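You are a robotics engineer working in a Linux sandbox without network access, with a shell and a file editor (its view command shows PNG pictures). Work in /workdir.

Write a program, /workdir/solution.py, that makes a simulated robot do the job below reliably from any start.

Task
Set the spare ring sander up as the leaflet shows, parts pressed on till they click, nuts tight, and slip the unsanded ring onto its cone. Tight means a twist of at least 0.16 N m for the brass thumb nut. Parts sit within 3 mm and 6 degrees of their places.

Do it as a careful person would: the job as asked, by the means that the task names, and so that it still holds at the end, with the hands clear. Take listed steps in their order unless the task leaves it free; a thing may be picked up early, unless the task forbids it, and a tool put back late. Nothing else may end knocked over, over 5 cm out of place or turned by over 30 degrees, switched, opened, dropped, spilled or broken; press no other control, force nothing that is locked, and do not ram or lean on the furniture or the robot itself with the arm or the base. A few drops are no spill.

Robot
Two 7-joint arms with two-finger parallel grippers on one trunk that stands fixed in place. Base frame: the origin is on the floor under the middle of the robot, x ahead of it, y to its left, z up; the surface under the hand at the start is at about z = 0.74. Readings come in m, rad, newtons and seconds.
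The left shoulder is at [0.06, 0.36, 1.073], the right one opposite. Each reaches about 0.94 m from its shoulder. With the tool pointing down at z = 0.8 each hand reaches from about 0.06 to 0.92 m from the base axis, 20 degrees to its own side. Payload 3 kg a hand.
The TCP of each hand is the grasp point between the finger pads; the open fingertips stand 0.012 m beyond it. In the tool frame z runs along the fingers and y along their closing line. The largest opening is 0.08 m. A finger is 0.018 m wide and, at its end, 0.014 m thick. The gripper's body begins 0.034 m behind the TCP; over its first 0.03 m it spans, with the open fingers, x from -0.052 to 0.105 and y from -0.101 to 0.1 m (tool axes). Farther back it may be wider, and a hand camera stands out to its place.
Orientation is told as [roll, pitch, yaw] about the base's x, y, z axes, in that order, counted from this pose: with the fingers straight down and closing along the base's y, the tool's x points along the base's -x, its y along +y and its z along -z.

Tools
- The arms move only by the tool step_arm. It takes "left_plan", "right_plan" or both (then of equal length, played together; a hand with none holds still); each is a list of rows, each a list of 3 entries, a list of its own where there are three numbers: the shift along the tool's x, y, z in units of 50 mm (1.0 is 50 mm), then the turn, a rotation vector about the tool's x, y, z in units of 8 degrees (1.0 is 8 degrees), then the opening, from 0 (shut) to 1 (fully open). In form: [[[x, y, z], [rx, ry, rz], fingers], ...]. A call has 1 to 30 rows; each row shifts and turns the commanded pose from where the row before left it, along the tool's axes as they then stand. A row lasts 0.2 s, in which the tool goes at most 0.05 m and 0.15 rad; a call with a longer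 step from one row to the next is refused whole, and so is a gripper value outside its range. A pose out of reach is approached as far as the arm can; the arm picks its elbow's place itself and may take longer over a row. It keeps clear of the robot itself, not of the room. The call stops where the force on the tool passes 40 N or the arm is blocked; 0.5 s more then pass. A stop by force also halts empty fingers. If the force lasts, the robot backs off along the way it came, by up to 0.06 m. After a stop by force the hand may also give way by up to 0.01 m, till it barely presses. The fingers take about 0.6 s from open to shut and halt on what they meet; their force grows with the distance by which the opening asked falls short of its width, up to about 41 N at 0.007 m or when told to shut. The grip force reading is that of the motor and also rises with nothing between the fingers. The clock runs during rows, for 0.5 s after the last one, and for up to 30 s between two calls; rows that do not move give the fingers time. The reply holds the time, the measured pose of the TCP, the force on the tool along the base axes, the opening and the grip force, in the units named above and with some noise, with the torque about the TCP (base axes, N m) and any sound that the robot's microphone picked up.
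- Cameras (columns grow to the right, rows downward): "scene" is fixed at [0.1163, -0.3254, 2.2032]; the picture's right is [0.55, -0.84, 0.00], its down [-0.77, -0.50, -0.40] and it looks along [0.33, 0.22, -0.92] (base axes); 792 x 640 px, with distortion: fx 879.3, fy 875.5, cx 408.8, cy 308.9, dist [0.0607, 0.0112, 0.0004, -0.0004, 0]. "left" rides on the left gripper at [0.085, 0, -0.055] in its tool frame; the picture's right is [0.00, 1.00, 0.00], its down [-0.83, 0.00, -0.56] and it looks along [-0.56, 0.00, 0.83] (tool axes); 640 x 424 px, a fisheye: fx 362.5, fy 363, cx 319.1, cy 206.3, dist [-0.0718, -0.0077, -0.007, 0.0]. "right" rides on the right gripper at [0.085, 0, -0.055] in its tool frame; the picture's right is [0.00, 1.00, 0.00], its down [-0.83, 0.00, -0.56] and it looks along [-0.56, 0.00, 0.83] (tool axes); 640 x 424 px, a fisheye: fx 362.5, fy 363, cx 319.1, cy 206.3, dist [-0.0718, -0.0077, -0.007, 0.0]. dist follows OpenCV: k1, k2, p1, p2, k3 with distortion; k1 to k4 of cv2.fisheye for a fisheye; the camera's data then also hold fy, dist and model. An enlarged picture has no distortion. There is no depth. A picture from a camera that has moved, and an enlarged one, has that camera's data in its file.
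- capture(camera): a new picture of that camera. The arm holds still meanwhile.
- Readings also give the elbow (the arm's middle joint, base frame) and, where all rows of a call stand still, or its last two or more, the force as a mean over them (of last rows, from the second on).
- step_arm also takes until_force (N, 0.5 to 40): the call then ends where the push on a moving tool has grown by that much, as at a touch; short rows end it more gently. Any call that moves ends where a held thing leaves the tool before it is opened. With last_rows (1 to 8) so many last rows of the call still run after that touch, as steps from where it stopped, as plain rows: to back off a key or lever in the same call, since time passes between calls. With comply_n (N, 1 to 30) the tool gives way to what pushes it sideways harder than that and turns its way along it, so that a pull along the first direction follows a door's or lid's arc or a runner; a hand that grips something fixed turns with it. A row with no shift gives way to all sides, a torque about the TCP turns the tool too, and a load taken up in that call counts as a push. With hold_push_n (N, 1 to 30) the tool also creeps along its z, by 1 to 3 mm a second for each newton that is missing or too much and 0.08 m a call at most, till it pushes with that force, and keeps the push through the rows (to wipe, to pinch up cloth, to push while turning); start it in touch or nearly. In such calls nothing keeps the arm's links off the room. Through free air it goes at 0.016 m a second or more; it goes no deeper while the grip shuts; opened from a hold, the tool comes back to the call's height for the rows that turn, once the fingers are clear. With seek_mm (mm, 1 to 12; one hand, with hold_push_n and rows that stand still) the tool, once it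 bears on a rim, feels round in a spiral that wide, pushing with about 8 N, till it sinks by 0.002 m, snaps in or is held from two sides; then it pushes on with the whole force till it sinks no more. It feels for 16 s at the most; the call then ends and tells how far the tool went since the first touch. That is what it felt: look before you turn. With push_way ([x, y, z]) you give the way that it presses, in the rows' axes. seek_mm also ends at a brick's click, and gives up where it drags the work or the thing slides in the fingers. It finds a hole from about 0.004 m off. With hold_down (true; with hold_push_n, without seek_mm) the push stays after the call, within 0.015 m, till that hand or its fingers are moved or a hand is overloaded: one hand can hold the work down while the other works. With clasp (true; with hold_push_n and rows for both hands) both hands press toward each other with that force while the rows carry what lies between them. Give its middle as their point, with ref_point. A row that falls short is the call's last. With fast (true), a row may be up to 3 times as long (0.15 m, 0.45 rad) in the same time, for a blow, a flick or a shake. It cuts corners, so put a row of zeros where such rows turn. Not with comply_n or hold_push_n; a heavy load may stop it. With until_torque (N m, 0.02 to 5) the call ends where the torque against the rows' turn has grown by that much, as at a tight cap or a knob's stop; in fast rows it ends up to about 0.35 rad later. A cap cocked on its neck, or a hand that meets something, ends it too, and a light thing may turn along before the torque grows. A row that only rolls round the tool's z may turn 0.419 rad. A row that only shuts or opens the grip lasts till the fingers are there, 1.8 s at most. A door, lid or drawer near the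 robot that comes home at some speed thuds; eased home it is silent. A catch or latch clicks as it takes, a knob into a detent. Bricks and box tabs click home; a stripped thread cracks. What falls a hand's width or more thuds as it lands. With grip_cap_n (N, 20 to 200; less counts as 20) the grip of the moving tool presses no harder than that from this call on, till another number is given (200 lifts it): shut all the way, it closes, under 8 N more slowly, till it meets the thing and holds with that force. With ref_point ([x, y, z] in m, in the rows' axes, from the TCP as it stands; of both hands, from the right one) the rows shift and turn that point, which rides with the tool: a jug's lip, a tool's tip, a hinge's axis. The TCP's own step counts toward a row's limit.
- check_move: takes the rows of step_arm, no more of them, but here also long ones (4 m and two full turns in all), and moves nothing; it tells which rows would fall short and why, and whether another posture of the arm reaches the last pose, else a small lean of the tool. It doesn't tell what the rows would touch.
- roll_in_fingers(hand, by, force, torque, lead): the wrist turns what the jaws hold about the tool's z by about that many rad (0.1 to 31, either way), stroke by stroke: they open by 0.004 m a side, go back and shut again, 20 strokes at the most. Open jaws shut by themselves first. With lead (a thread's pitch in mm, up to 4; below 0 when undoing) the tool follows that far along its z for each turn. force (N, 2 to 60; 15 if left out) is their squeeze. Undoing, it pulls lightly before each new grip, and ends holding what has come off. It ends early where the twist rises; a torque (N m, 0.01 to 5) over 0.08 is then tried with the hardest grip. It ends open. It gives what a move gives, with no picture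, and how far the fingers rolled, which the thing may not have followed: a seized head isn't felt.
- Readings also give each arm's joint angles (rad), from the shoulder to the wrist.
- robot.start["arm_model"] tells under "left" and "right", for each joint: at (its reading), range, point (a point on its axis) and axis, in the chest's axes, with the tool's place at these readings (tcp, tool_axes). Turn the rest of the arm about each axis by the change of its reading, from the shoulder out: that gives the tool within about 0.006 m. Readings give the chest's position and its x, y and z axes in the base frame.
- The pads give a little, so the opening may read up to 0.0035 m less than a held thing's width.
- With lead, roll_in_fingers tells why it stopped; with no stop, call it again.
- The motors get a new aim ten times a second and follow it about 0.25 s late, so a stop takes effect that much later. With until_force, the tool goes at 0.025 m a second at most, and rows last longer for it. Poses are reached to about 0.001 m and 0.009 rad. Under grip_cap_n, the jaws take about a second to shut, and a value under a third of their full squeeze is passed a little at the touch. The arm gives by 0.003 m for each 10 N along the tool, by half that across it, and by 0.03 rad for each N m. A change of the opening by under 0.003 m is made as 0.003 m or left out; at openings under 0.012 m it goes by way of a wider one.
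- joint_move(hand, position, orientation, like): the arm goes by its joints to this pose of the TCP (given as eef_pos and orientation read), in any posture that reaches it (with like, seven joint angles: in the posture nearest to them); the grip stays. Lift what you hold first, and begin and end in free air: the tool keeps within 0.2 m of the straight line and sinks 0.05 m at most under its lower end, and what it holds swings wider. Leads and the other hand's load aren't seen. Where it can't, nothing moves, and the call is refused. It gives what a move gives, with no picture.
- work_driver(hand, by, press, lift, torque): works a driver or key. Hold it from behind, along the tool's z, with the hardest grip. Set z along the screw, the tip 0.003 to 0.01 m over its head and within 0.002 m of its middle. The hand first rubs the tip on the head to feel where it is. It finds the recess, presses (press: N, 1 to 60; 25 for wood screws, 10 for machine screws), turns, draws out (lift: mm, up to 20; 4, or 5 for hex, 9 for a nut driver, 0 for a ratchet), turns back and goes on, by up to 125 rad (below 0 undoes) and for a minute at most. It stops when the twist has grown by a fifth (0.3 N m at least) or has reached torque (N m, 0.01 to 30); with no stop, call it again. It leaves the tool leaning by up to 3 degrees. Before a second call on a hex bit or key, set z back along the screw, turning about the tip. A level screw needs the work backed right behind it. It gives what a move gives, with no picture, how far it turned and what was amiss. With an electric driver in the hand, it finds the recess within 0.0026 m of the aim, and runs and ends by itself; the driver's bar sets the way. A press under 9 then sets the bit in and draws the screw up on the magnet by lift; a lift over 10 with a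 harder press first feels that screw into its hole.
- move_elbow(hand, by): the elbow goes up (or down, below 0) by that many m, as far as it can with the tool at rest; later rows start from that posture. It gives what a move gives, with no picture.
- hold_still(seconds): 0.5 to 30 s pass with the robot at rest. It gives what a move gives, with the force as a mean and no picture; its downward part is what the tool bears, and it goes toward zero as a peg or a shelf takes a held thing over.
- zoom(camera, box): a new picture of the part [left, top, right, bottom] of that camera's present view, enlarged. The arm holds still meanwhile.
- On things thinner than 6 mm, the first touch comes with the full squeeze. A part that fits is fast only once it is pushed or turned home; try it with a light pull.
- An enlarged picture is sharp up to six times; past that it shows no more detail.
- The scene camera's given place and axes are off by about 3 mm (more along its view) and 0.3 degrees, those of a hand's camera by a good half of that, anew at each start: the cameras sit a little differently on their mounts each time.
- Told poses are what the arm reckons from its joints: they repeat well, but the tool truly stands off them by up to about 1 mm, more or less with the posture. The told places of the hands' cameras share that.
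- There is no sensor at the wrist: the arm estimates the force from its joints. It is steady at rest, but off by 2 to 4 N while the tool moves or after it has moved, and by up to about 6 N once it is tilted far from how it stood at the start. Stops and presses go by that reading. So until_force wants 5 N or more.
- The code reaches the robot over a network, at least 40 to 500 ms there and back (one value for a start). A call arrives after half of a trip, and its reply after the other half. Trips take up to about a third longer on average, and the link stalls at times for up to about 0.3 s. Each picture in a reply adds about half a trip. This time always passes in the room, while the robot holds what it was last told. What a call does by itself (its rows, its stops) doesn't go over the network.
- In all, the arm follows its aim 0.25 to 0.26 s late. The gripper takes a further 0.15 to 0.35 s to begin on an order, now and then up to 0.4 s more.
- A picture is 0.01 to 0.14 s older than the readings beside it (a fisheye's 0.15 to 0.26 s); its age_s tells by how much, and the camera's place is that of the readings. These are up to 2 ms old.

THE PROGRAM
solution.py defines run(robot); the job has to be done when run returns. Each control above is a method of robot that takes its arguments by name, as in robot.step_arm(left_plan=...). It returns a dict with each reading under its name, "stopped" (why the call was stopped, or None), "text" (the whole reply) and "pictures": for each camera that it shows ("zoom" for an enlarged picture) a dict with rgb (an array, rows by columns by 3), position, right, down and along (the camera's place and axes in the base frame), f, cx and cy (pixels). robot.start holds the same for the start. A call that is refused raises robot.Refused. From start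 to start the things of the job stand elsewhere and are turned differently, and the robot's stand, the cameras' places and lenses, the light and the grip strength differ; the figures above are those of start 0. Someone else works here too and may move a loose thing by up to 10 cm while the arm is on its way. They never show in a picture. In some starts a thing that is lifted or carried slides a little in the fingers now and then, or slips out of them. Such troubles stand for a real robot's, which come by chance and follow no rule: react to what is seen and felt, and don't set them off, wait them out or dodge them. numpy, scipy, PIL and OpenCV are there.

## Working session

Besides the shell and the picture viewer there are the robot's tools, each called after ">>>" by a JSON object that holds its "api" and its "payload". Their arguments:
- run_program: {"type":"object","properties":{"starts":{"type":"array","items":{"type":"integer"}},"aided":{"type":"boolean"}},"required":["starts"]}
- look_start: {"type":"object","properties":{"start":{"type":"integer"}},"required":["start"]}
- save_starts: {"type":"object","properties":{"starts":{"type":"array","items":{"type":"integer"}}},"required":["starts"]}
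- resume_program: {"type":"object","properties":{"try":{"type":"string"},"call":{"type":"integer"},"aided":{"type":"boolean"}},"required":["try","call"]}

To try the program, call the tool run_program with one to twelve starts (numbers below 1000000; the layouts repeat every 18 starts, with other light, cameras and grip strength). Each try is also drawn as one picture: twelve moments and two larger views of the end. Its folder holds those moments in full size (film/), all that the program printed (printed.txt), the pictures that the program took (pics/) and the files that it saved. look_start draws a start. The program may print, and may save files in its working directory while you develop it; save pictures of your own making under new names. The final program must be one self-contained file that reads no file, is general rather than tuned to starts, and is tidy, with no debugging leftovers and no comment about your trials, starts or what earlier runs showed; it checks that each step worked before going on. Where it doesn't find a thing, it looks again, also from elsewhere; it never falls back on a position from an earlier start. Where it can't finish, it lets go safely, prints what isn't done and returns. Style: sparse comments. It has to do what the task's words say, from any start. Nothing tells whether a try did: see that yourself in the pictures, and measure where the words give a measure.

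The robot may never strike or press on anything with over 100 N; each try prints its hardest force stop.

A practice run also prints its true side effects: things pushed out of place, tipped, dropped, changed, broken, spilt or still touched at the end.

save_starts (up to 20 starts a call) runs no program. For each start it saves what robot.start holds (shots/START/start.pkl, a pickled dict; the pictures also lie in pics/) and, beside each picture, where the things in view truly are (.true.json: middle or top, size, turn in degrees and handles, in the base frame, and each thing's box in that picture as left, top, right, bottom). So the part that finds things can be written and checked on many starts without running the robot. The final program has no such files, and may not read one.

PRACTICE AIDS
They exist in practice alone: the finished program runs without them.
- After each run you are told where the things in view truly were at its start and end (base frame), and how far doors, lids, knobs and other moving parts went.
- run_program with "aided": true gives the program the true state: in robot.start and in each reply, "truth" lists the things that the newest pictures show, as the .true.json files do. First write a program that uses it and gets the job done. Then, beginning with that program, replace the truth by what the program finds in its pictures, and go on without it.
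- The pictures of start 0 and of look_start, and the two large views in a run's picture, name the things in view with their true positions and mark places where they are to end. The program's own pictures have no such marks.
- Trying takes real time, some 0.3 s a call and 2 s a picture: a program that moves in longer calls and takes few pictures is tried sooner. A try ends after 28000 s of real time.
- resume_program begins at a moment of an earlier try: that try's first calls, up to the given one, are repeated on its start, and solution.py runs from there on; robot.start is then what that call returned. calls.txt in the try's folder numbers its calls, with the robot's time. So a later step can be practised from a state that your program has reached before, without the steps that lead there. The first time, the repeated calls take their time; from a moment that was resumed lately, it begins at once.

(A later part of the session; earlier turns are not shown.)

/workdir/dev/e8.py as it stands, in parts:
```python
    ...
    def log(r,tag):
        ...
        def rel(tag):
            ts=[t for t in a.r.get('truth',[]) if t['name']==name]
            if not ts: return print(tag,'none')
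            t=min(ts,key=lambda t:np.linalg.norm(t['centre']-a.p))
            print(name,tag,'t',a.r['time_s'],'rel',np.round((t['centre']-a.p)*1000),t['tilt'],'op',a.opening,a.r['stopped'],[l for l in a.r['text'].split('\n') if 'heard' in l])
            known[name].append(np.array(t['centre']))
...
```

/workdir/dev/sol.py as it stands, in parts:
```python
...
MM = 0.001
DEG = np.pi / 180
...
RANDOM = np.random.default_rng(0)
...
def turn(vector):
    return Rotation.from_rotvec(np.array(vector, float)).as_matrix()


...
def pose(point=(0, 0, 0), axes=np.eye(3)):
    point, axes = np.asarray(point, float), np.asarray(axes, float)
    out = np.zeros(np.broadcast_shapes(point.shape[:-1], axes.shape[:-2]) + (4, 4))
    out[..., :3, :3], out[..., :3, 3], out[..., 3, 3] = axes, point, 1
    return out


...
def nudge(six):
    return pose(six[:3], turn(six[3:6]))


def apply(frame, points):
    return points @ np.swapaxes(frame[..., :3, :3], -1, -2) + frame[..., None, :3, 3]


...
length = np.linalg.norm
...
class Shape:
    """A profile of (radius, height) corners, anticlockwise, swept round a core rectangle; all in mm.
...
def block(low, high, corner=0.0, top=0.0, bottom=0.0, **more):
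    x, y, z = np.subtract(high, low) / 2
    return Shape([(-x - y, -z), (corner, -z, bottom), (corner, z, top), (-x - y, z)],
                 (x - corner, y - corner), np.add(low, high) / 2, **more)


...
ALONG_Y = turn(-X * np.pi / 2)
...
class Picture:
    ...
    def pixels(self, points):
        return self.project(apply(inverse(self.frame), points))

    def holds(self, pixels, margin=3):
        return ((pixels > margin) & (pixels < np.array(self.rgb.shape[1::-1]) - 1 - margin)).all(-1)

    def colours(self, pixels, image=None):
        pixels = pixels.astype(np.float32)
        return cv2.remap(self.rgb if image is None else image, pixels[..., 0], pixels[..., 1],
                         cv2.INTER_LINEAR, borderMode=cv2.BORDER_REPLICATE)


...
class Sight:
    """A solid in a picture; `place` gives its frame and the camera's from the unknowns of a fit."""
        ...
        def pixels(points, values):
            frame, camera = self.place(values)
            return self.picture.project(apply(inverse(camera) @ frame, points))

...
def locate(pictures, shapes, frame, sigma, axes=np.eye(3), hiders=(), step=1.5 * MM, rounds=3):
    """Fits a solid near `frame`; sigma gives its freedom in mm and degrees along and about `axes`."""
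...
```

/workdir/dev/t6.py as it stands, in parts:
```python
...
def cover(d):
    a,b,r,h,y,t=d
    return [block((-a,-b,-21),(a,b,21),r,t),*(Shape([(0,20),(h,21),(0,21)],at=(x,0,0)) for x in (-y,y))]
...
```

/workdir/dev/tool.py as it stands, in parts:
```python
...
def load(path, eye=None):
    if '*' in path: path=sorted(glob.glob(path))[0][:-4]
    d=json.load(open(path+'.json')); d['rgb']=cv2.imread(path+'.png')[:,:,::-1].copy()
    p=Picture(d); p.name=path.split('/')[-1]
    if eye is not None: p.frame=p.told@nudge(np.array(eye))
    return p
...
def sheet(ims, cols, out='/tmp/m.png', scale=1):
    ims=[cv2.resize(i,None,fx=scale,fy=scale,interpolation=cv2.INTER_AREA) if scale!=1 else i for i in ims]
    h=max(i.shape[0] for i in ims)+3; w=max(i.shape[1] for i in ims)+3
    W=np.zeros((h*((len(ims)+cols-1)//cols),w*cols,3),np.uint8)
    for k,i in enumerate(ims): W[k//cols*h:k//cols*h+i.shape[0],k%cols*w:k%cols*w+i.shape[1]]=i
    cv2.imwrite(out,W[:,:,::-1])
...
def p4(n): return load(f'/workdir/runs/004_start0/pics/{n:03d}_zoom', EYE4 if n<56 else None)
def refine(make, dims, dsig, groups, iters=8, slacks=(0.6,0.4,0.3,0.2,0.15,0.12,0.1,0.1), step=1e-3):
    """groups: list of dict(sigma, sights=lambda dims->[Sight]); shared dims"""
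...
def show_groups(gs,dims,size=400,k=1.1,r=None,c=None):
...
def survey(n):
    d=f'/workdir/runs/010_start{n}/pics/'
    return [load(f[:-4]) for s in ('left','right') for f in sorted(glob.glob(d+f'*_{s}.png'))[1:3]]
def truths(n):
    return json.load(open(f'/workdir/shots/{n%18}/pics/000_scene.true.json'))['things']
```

View /tmp/m.png

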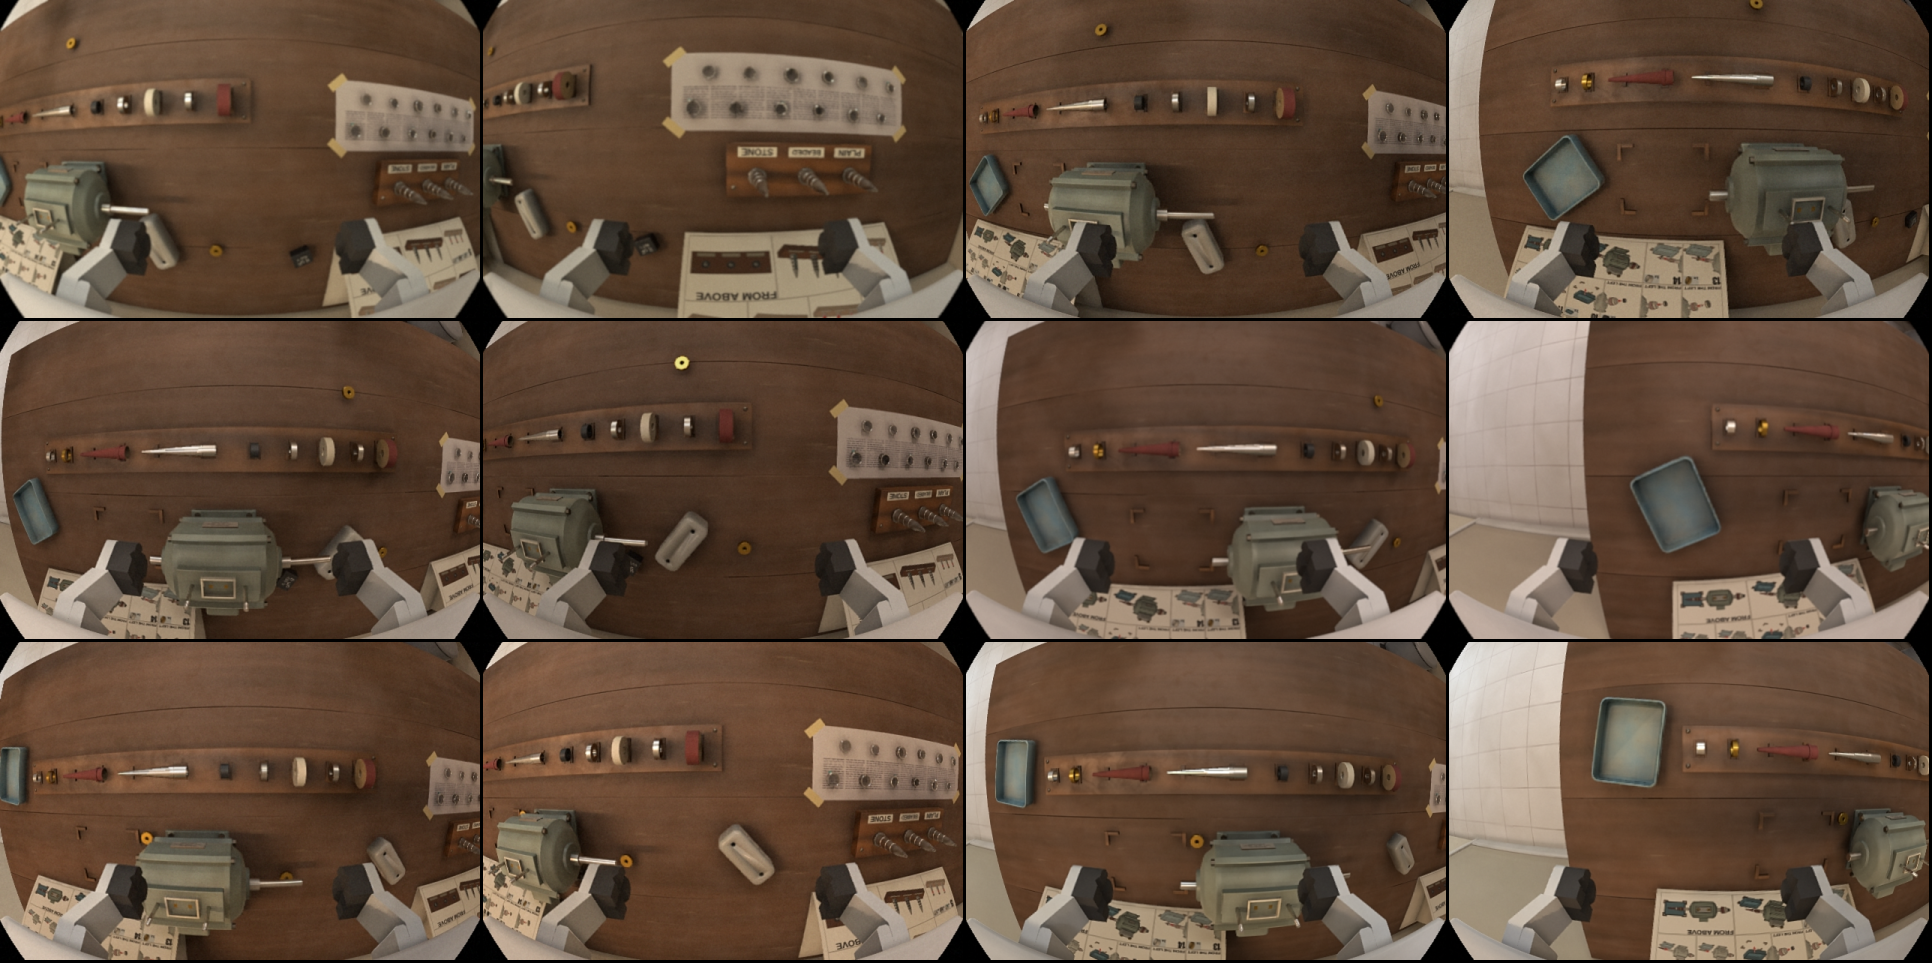

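```bash
cd /workdir/dev && rm -f /tmp/m.png && cat > t7.py <<'E'
from tool import *
AX=dict(at=(0,0,88),axes=ALONG_Y)
names='sx sy w sh ph uy ur uh r1 y1 r2 y2 c2 r3 y3 c3 hr hy px py br by bx0 by0 bh tx ty tz0 tz1 ro rw ry cy cw kx ky kl kw kh kc ty0 ur0'.split()
def motor(d):
    sx,sy,w,sh,ph,uy,ur,uh,r1,y1,r2,y2,c2,r3,y3,c3,hr,hy,px,py,br,by,bx0,by0,bh,tx,ty,tz0,tz1,ro,rw,ry,cy,cw,kx,ky,kl,kw,kh,kc,ty0,ur0=d
    def box(a,b,*k,**kw_): return block(np.minimum(a,b),np.maximum(a,b),*k,**kw_)
    return [
    Shape([(0,-88),(27,-88),(46,-81),(58,-70),(br,-by),(br,by),(58,70),(46,81),(27,88),(0,88)],seen=False,**AX),
    block((-px,-py,140),(px,py,ph),1,1),
    Shape([(0,ph),(w,ph),(w,sh,.8),(0,sh,.8)],(sx-w,sy-w)),
    *(Shape([(0,ph),(ur0,ph),(ur0,ty0),(ur,ty0+.01),(ur,uh,-.8),(0,uh)],at=(0,y,0)) for y in (-uy,uy)),
    Shape([(0,hy),(r1,hy),(r1,y1,-.6),(r2,y1),(r2,y2,-c2),(0,y2)],**AX),
    Shape([(0,y3),(r3,y3,-c3),(r3,-hy),(0,-hy)],**AX),
    Shape([(0,-hy),(hr,-hy,1.5),(hr,hy,1.5),(0,hy)],**AX),
    block((-bx0,-by0,0),(bx0,by0,bh),2,2),
    block((55,-ty,tz0),(tx,ty,tz1),3,3),
    *(block((s*ro-rw,-ry,88+t*ro-rw),(s*ro+rw,ry,88+t*ro+rw),1,1,1) for s in (-1,1) for t in (-1,1)),
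    *(block((-cw,y-cw,ph-1),(cw,y+cw,ph+.2)) for y in (-cy,cy)),
    *(box((s*kx,kc+t*ky,0),(s*(kx+kw),kc+t*(ky-kl),kh),.5,.5) for s in (-1,1) for t in (-1,1)),
    *(box((s*(kx+kw),kc+t*ky,0),(s*(kx-kl),kc+t*(ky+kw),kh),.5,.5) for s in (-1,1) for t in (-1,1))]
d=[16.2,23,2.5,168,162,36.5,3,217,10.8,111,5.9,181.7,2,7.85,-121,1,26.5,95,25,56,65,55,63,58,8,92,27,62,114,47,6,58,10.4,2.5,58.5,72.5,19,6,8,-195,203,2.8]
if __name__=='__main__':
    F=pose((.737,.05,.74))
    def group(ps,eye):
        def sights(d): return [Sight(p,motor(d),(lambda x,p=p,k=k:(F@nudge(np.r_[x[:3],0,0,0]),p.frame@nudge(x[3:9]))),(),1.5e-3) for k,p in enumerate(ps)]
        return dict(sigma=[.0005]*3+[eye]*3+[eye*2.5]*3,sights=sights)
    gs=[group([p4(n) for n in (3,6,8,11,13,16,18)],.0006),group([p4(n) for n in (58,60,63)],.0012),group([load('/workdir/runs/010_start18/pics/012_zoom')],.0012)]
    d=refine(None,d,[1.5]*len(d),gs,iters=6,slacks=(1.5,1,.6,.4,.25,.15)); print([(g['x']*1000).round(1).tolist() for g in gs]); print(dict(zip(names,d.round(2).tolist())))
    sheet(show_groups(gs,d,None),4,scale=.75)
E
time python t7.py
```

```text
dims [16.37, 23.26, 2.95, 168.19, 161.63, 36.39, 2.94, 216.09, 10.93, 111.13, 5.9, 182.27, 2.03, 7.99, -120.56, 1.26, 26.4, 94.5, 25.0, 56.7, 65.0, 55.0, 63.62, 58.18, 8.41, 91.42, 27.0, 62.36, 116.02, 47.12, 6.32, 58.0, 9.98, 2.85, 58.06, 72.5, 19.0, 6.0, 8.32, -194.98, 202.76, 2.95] met 0.54
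[[0.3, -0.6, 0.9, 0.4, 0.2, 0.5, -0.3, -1.1, 4.6], [-0.1, -0.7, -0.7, 0.7, 1.1, -1.5, -2.2, -2.5, 5.2], [-0.3, 0.2, 0.2, -1.4, 1.7, 1.2, 1.1, 1.0, -0.0]]
{'sx': 16.37, 'sy': 23.26, 'w': 2.95, 'sh': 168.19, 'ph': 161.63, 'uy': 36.39, 'ur': 2.94, 'uh': 216.09, 'r1': 10.93, 'y1': 111.13, 'r2': 5.9, 'y2': 182.27, 'c2': 2.03, 'r3': 7.99, 'y3': -120.56, 'c3': 1.26, 'hr': 26.4, 'hy': 94.5, 'px': 25.0, 'py': 56.7, 'br': 65.0, 'by': 55.0, 'bx0': 63.62, 'by0': 58.18, 'bh': 8.41, 'tx': 91.42, 'ty': 27.0, 'tz0': 62.36, 'tz1': 116.02, 'ro': 47.12, 'rw': 6.32, 'ry': 58.0, 'cy': 9.98, 'cw': 2.85, 'kx': 58.06, 'ky': 72.5, 'kl': 19.0, 'kw': 6.0, 'kh': 8.32, 'kc': -194.98, 'ty0': 202.76, 'ur0': 2.95}
real	2m25.126s
user	2m26.485s
sys	0m0.430s
```

View /tmp/m.png

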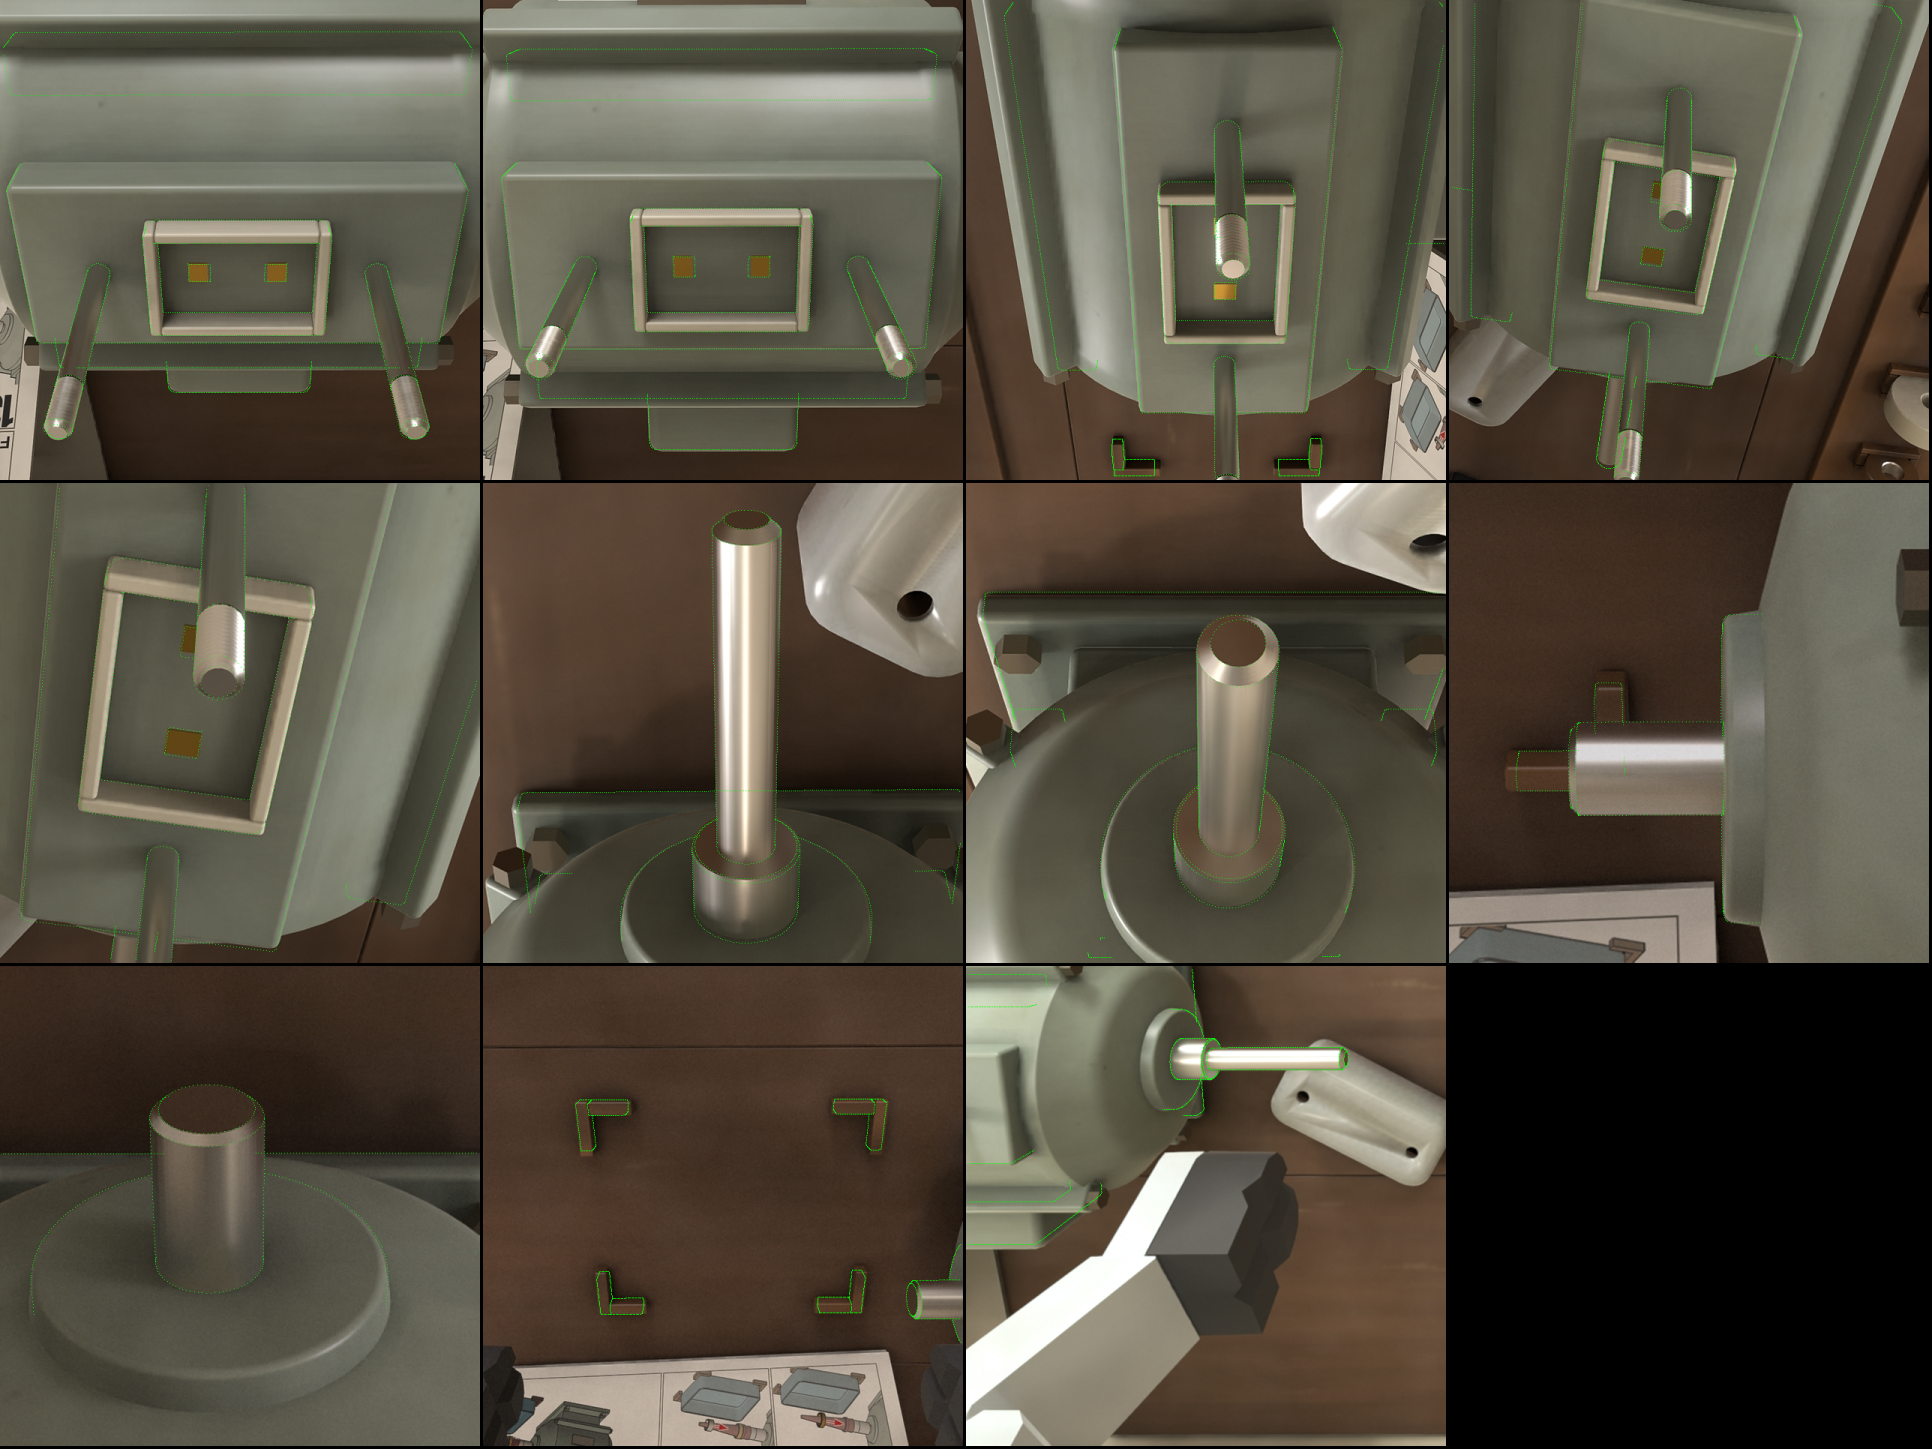

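```bash
cd /workdir/dev && rm -f /tmp/m.png && cat >> tool.py <<'E'
FS=[(.737,.05),(.737,-.25),(.787,.1),(.787,-.05),(.787,-.05),(.737,0),(.787,.05),(.737,.05),(.787,.05),(.737,.05),(.787,0),(.787,.1),(.787,0),(.737,-.05),(.737,0),(.737,0),(.737,-.05),(.737,-.05)]
def Fof(n): return pose((*FS[n%18],.74))
def rectify(p,F,z,xr=(-.45,.35),yr=(-.7,.9),res=.002):
    xs=np.arange(xr[1],xr[0],-res); ys=np.arange(yr[1],yr[0],-res)
    G=np.stack(np.broadcast_arrays(xs[:,None]+F[0,3],ys[None]+F[1,3],z),-1)
    u=p.pixels(G.reshape(-1,3)).reshape(*G.shape[:2],2); im=p.colours(u); im[~p.holds(u)]=0
    im=im.clip(0,255).astype(np.uint8)
    for k,x in enumerate(xs):
        if abs(x/.1-round(x/.1))<res/.21: im[k,::6]=(255,255,0) if abs(x)<.01 else (0,255,255)
    for k,y in enumerate(ys):
        if abs(y/.1-round(y/.1))<res/.21: im[::6,k]=(255,255,0) if abs(y)<.01 else (0,255,255)
    return im
E
cat meas.py | head -30; python - <<'E'
from tool import *
ims=[]
for n in range(18):
    p=load(f'/workdir/shots/{n}/pics/000_scene')
    ims.append(rectify(p,Fof(n),.74,xr=(-.3,.4),res=.0033))
sheet(ims,4)
E
```

```text
import json, numpy as np, cv2, sys
sys.path.insert(0,'/workdir/dev')
from lib0 import *
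from scipy.optimize import least_squares
def load(path):
    d=json.load(open(path+'.json')); 
    for k in ('position','right','down','along','dist'):
        if k in d: d[k]=np.array(d[k],float)
    d['rgb']=cv2.imread(path+'.png')[:,:,::-1].copy(); return d
def ray(p,uv):
    d=p['along']+p['right']*(uv[0]-p['cx'])/p['f']+p['down']*(uv[1]-p['cy'])/p['f']; return d/np.linalg.norm(d)
def fix(p,c):
    A=np.c_[p['right'],p['down'],p['along']]; B=A@Rot.from_rotvec(c[3:6]).as_matrix()
    q=dict(p); q['position']=p['position']+A@c[:3]; q['right'],q['down'],q['along']=B.T; return q
def plane(p,uv,ax,val):
    d=ray(p,uv); return p['position']+d*(val-p['position'][ax])/d[ax]
```

View /tmp/m.png

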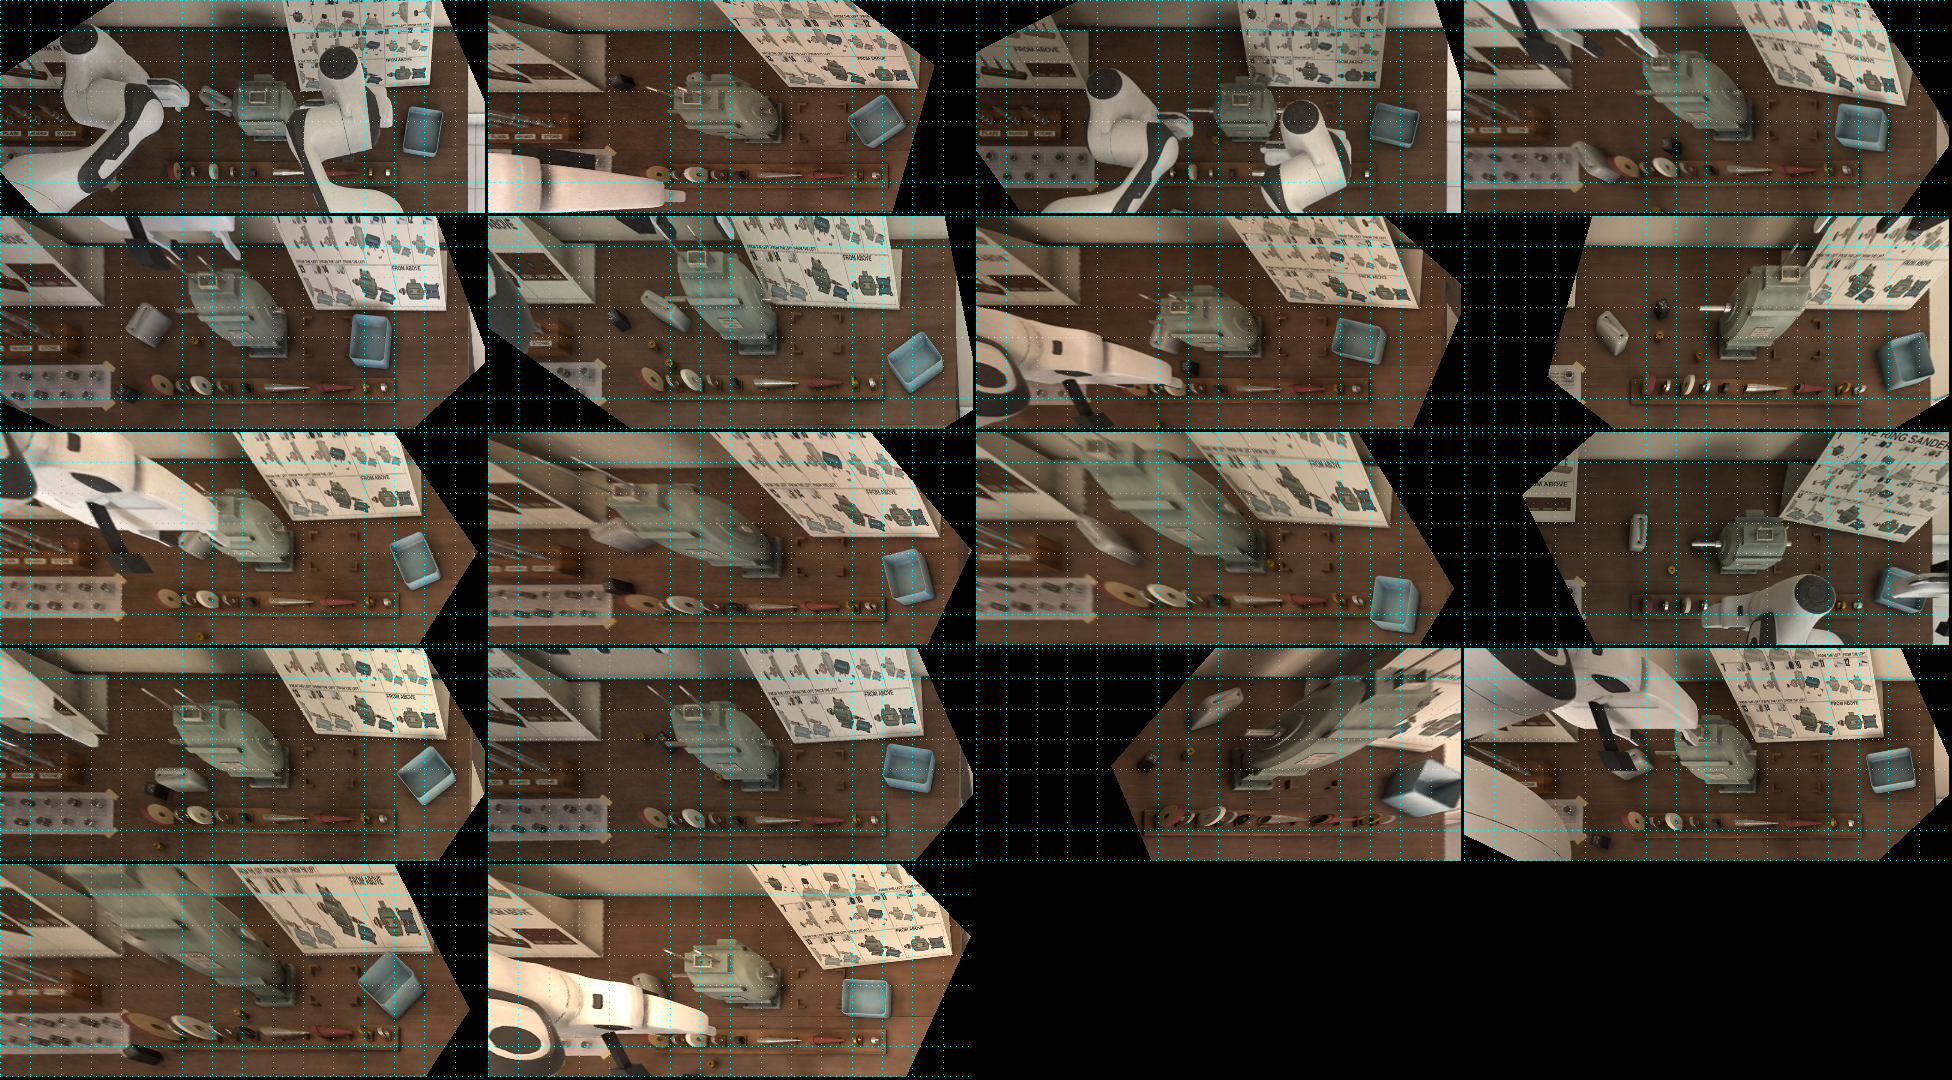

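```bash
cd /workdir/dev && rm -f /tmp/m.png && cat > t8.py <<'E'
from tool import *
import collections
st=collections.defaultdict(list)
def tints(p):
    L=np.log(cv2.GaussianBlur(p.rgb,(0,0),0.8)+6)
    f=np.dstack([L.mean(2),L[...,0]-L[...,1],L[...,2]-L[...,1]])
    return f
for n in range(18,30):
    F=Fof(n)
    for p in survey(n):
        f=tints(p)
        G=np.stack(np.broadcast_arrays(np.arange(-.4,.25,.02)[:,None]+F[0,3],np.arange(-.55,.5,.02)[None]+F[1,3],.74),-1).reshape(-1,3)
        u=p.pixels(G); u=u[p.holds(u)&(u[:,1]<280)]
        w=p.colours(u[None],f)[0]; wood=np.median(w,0); st['wood abs'].append(wood[None]); st['wood'].append(w-wood)
        things=[(t['name'],np.array(t['centre']),min(t['size'][:2])*.4,t['foot_top_z'][1]) for t in truths(n)]
        things+=[('motor',F[:3,3]+(-.035,0,.1),.04,.88),('rack',F[:3,3]+(-.2,.0,.008),.008,.748),('paper',F[:3,3]+(.15,-.35,.08),.03,.82)]
        for name,c,r,top in things:
            c=c.copy(); c[2]=(c[2]+top)/2
            if length((c-p.frame[:3,3])[:2])>.3: continue
            if any(k in name for k in('drum','felt','flange','collar','ring','taper','cone')): r=.004; c[2]=top-.002
            P=c+np.c_[RANDOM.uniform(-1,1,(60,2))*r*.9,np.zeros(60)]; u=p.pixels(P)
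            if not p.holds(u).all() or (u[:,1].max()>285 and not 235<u[:,0].mean()<405): continue
            st[name].append(p.colours(u[None],f)[0]-wood)
for k,v in st.items():
    a=np.vstack(v); print(f'{k:22s}',len(v),*[np.percentile(a[:,i],[3,25,50,75,97]) for i in range(3)])
E
python t8.py
```

```text
wood abs               48 [4.   4.13 4.23 4.3  4.43] [0.23 0.27 0.28 0.31 0.34] [-0.31 -0.29 -0.28 -0.27 -0.23]
wood                   48 [-0.43 -0.14  0.    0.13  0.53] [-0.3  -0.02  0.    0.02  0.06] [-0.1  -0.03  0.    0.03  0.18]
steel flange           60 [-0.14  0.32  0.48  0.72  1.15] [-0.27 -0.19 -0.16 -0.14 -0.06] [0.   0.07 0.1  0.14 0.23]
emery drum             23 [-0.34 -0.21 -0.13 -0.08  0.  ] [0.32 0.34 0.34 0.35 0.37] [0.07 0.1  0.11 0.12 0.15]
hard felt wheel        28 [0.64 0.79 0.84 0.88 0.96] [-0.2  -0.19 -0.18 -0.17 -0.16] [0.04 0.07 0.09 0.1  0.12]
steel taper            26 [0.23 0.56 0.84 1.03 1.21] [-0.27 -0.22 -0.19 -0.17 -0.12] [0.05 0.09 0.13 0.18 0.24]
sandpaper cone         30 [-0.27 -0.12 -0.03  0.05  0.19] [0.28 0.31 0.32 0.33 0.36] [0.05 0.1  0.12 0.13 0.16]
black locking collar   33 [-0.56 -0.4  -0.26 -0.13  0.03] [-0.25 -0.23 -0.22 -0.2  -0.14] [0.11 0.16 0.18 0.2  0.22]
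motor                  14 [-0.04  0.31  0.48  0.6   0.87] [-0.32 -0.29 -0.28 -0.27 -0.24] [0.07 0.11 0.12 0.15 0.18]
rack                   26 [-0.12  0.06  0.12  0.19  0.27] [-0.1  -0.05 -0.04 -0.02  0.02] [-0.05  0.02  0.04  0.07  0.11]
black capacitor        11 [-0.67 -0.3  -0.1   0.05  0.28] [-0.24 -0.22 -0.2  -0.18 -0.15] [-0.    0.12  0.15  0.17  0.18]
brass thumb nut        36 [-0.86 -0.23 -0.07  0.21  1.01] [-0.25 -0.    0.04  0.06  0.15] [-0.95 -0.75 -0.68 -0.56  0.02]
unsanded ring          19 [0.59 0.82 0.99 1.12 1.26] [-0.27 -0.22 -0.19 -0.17 -0.15] [0.07 0.11 0.14 0.17 0.22]
brass clamp ring       23 [-0.11  0.09  0.3   0.53  0.81] [-0.11 -0.    0.03  0.05  0.08] [-0.88 -0.71 -0.6  -0.52 -0.34]
blue dust pan          12 [0.02 0.25 0.35 0.46 0.63] [-0.42 -0.39 -0.36 -0.34 -0.29] [0.13 0.2  0.21 0.23 0.26]
paper                  4 [0.38 0.75 0.88 0.94 1.09] [-0.22 -0.2  -0.18 -0.17 -0.15] [0.08 0.1  0.12 0.14 0.15]
capacitor cover        12 [0.12 0.34 0.47 0.58 0.85] [-0.24 -0.21 -0.19 -0.18 -0.16] [0.07 0.1  0.12 0.14 0.18]
```

```bash
cd /workdir/dev && rm -f /tmp/m.png
ls ../runs/003_start0/pics ../runs/002_start15/pics | tr '\n' ' '; python - <<'E'
from tool import *
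p=p4(49)
sh=[block((-20,-13,-16),(20,13,16),2,2,2)]
ims=[p.rgb.astype(np.uint8)]
R=turn(Z*-22*DEG)@turn(X*np.pi/2)
T,q=locate([p],sh,pose((.82,.389,.753),R),[2,2,.7,.3,.3,3]); print(T,q)
for s in (1,-1):
    G=np.stack(np.broadcast_arrays(np.arange(-20,20,.08)[None]*s,13*s,np.arange(16,-16,-.08)[:,None]),-1)*MM
    im=p.colours(p.pixels(apply(T,G.reshape(-1,3))).reshape(*G.shape[:2],2)).astype(np.uint8); im[::25,::5]=(0,255,0); im[::5,::25]=(0,255,0); ims.append(im)
sheet(ims,3)
E
```

```text
../runs/002_start15/pics: 000_left.json 000_left.png 000_right.json 000_right.png 000_scene.json 000_scene.png 001_zoom.json 001_zoom.png 002_zoom.json 002_zoom.png 003_zoom.json 003_zoom.png 004_zoom.json 004_zoom.png 005_zoom.json 005_zoom.png  ../runs/003_start0/pics: 000_left.json 000_left.png 000_right.json 000_right.png 000_scene.json 000_scene.png 003_left.json 003_left.png 004_zoom.json 004_zoom.png 007_left.json 007_left.png 008_zoom.json 008_zoom.png [[ 0.93  0.   -0.37  0.82]
 [-0.37 -0.   -0.93  0.39]
 [-0.    1.    0.    0.75]
 [ 0.    0.    0.    1.  ]] 0.8484561443328857
```

```bash
cd /workdir/dev && python - <<'E'
from tool import *
a=cv2.imread('/tmp/m.png')
ims=[cv2.imread(f'../runs/003_start0/pics/{n}_zoom.png') for n in ('004','008')]
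print([i.shape for i in ims])
sheet([a[:,:1286,::-1][:, :643],a[:,643:1286,::-1]]+[i[:,:,::-1] for i in ims],2)
E
```

```text
[(640, 640, 3), (640, 640, 3)]
```

View /tmp/m.png

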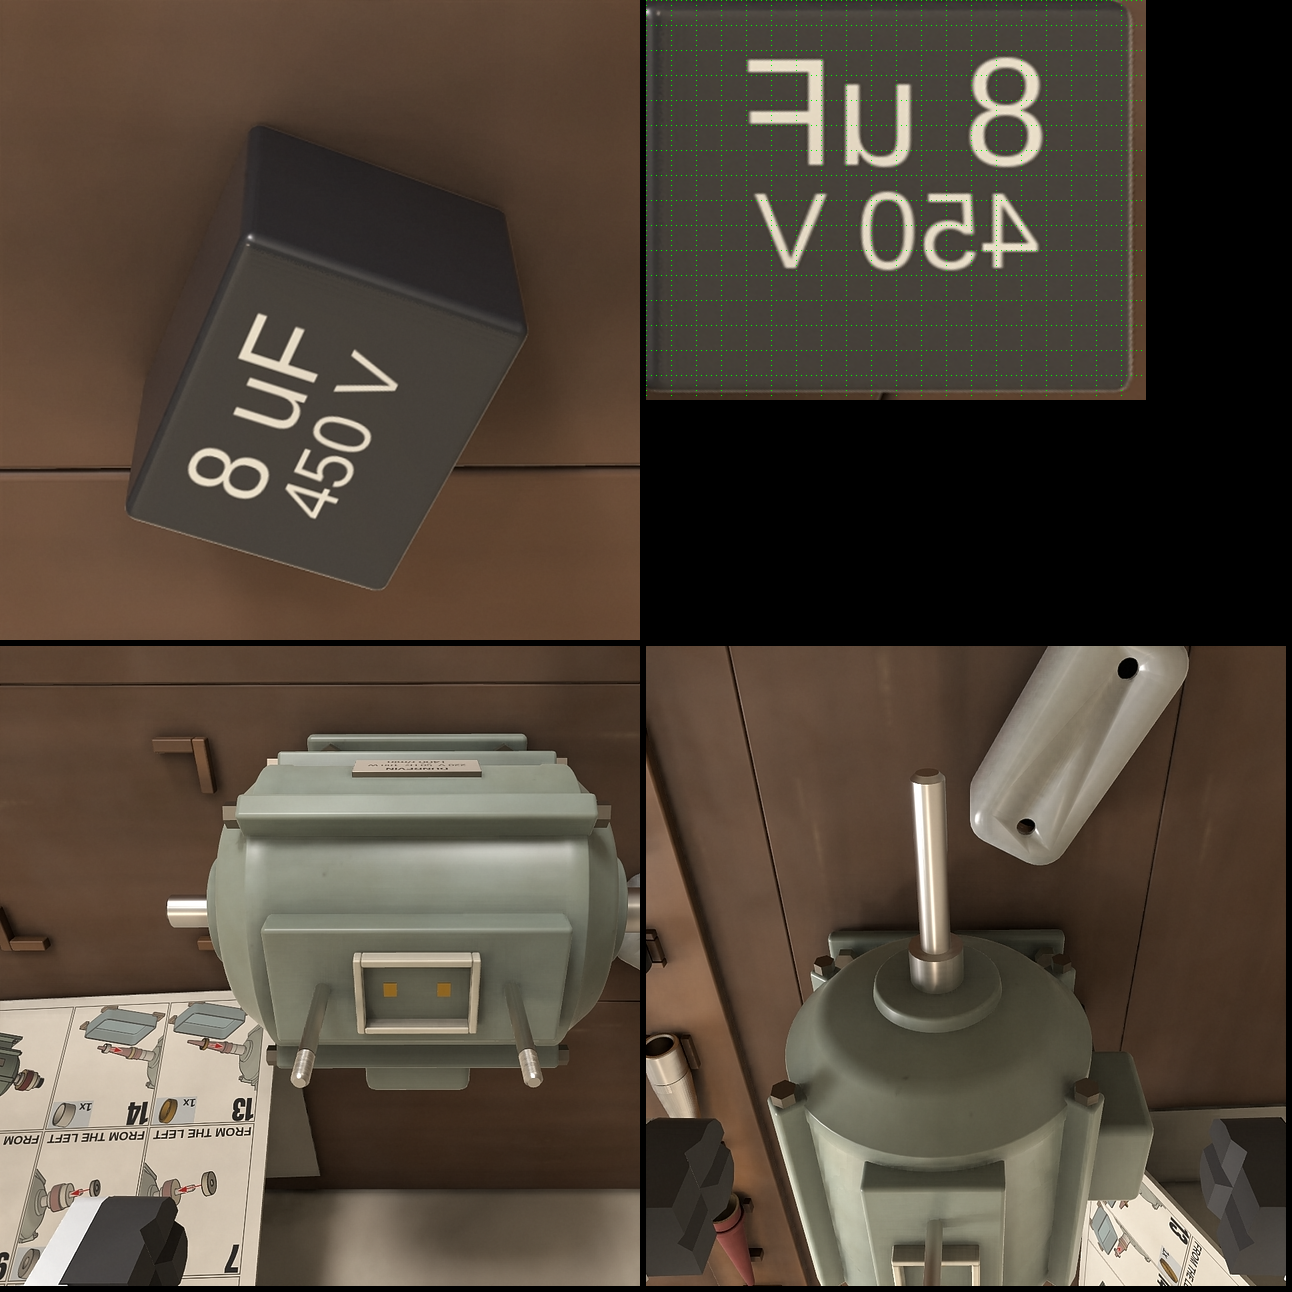

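```bash
cd /workdir/dev && rm /tmp/m.png && python - <<'E'
from tool import *
ims=[cv2.imread(f'../runs/002_start15/pics/00{n}_zoom.png')[:,:,::-1] for n in (2,3)]
print([i.shape for i in ims]); sheet(ims,2)
E
```

```text
[(639, 792, 3), (639, 792, 3)]
```

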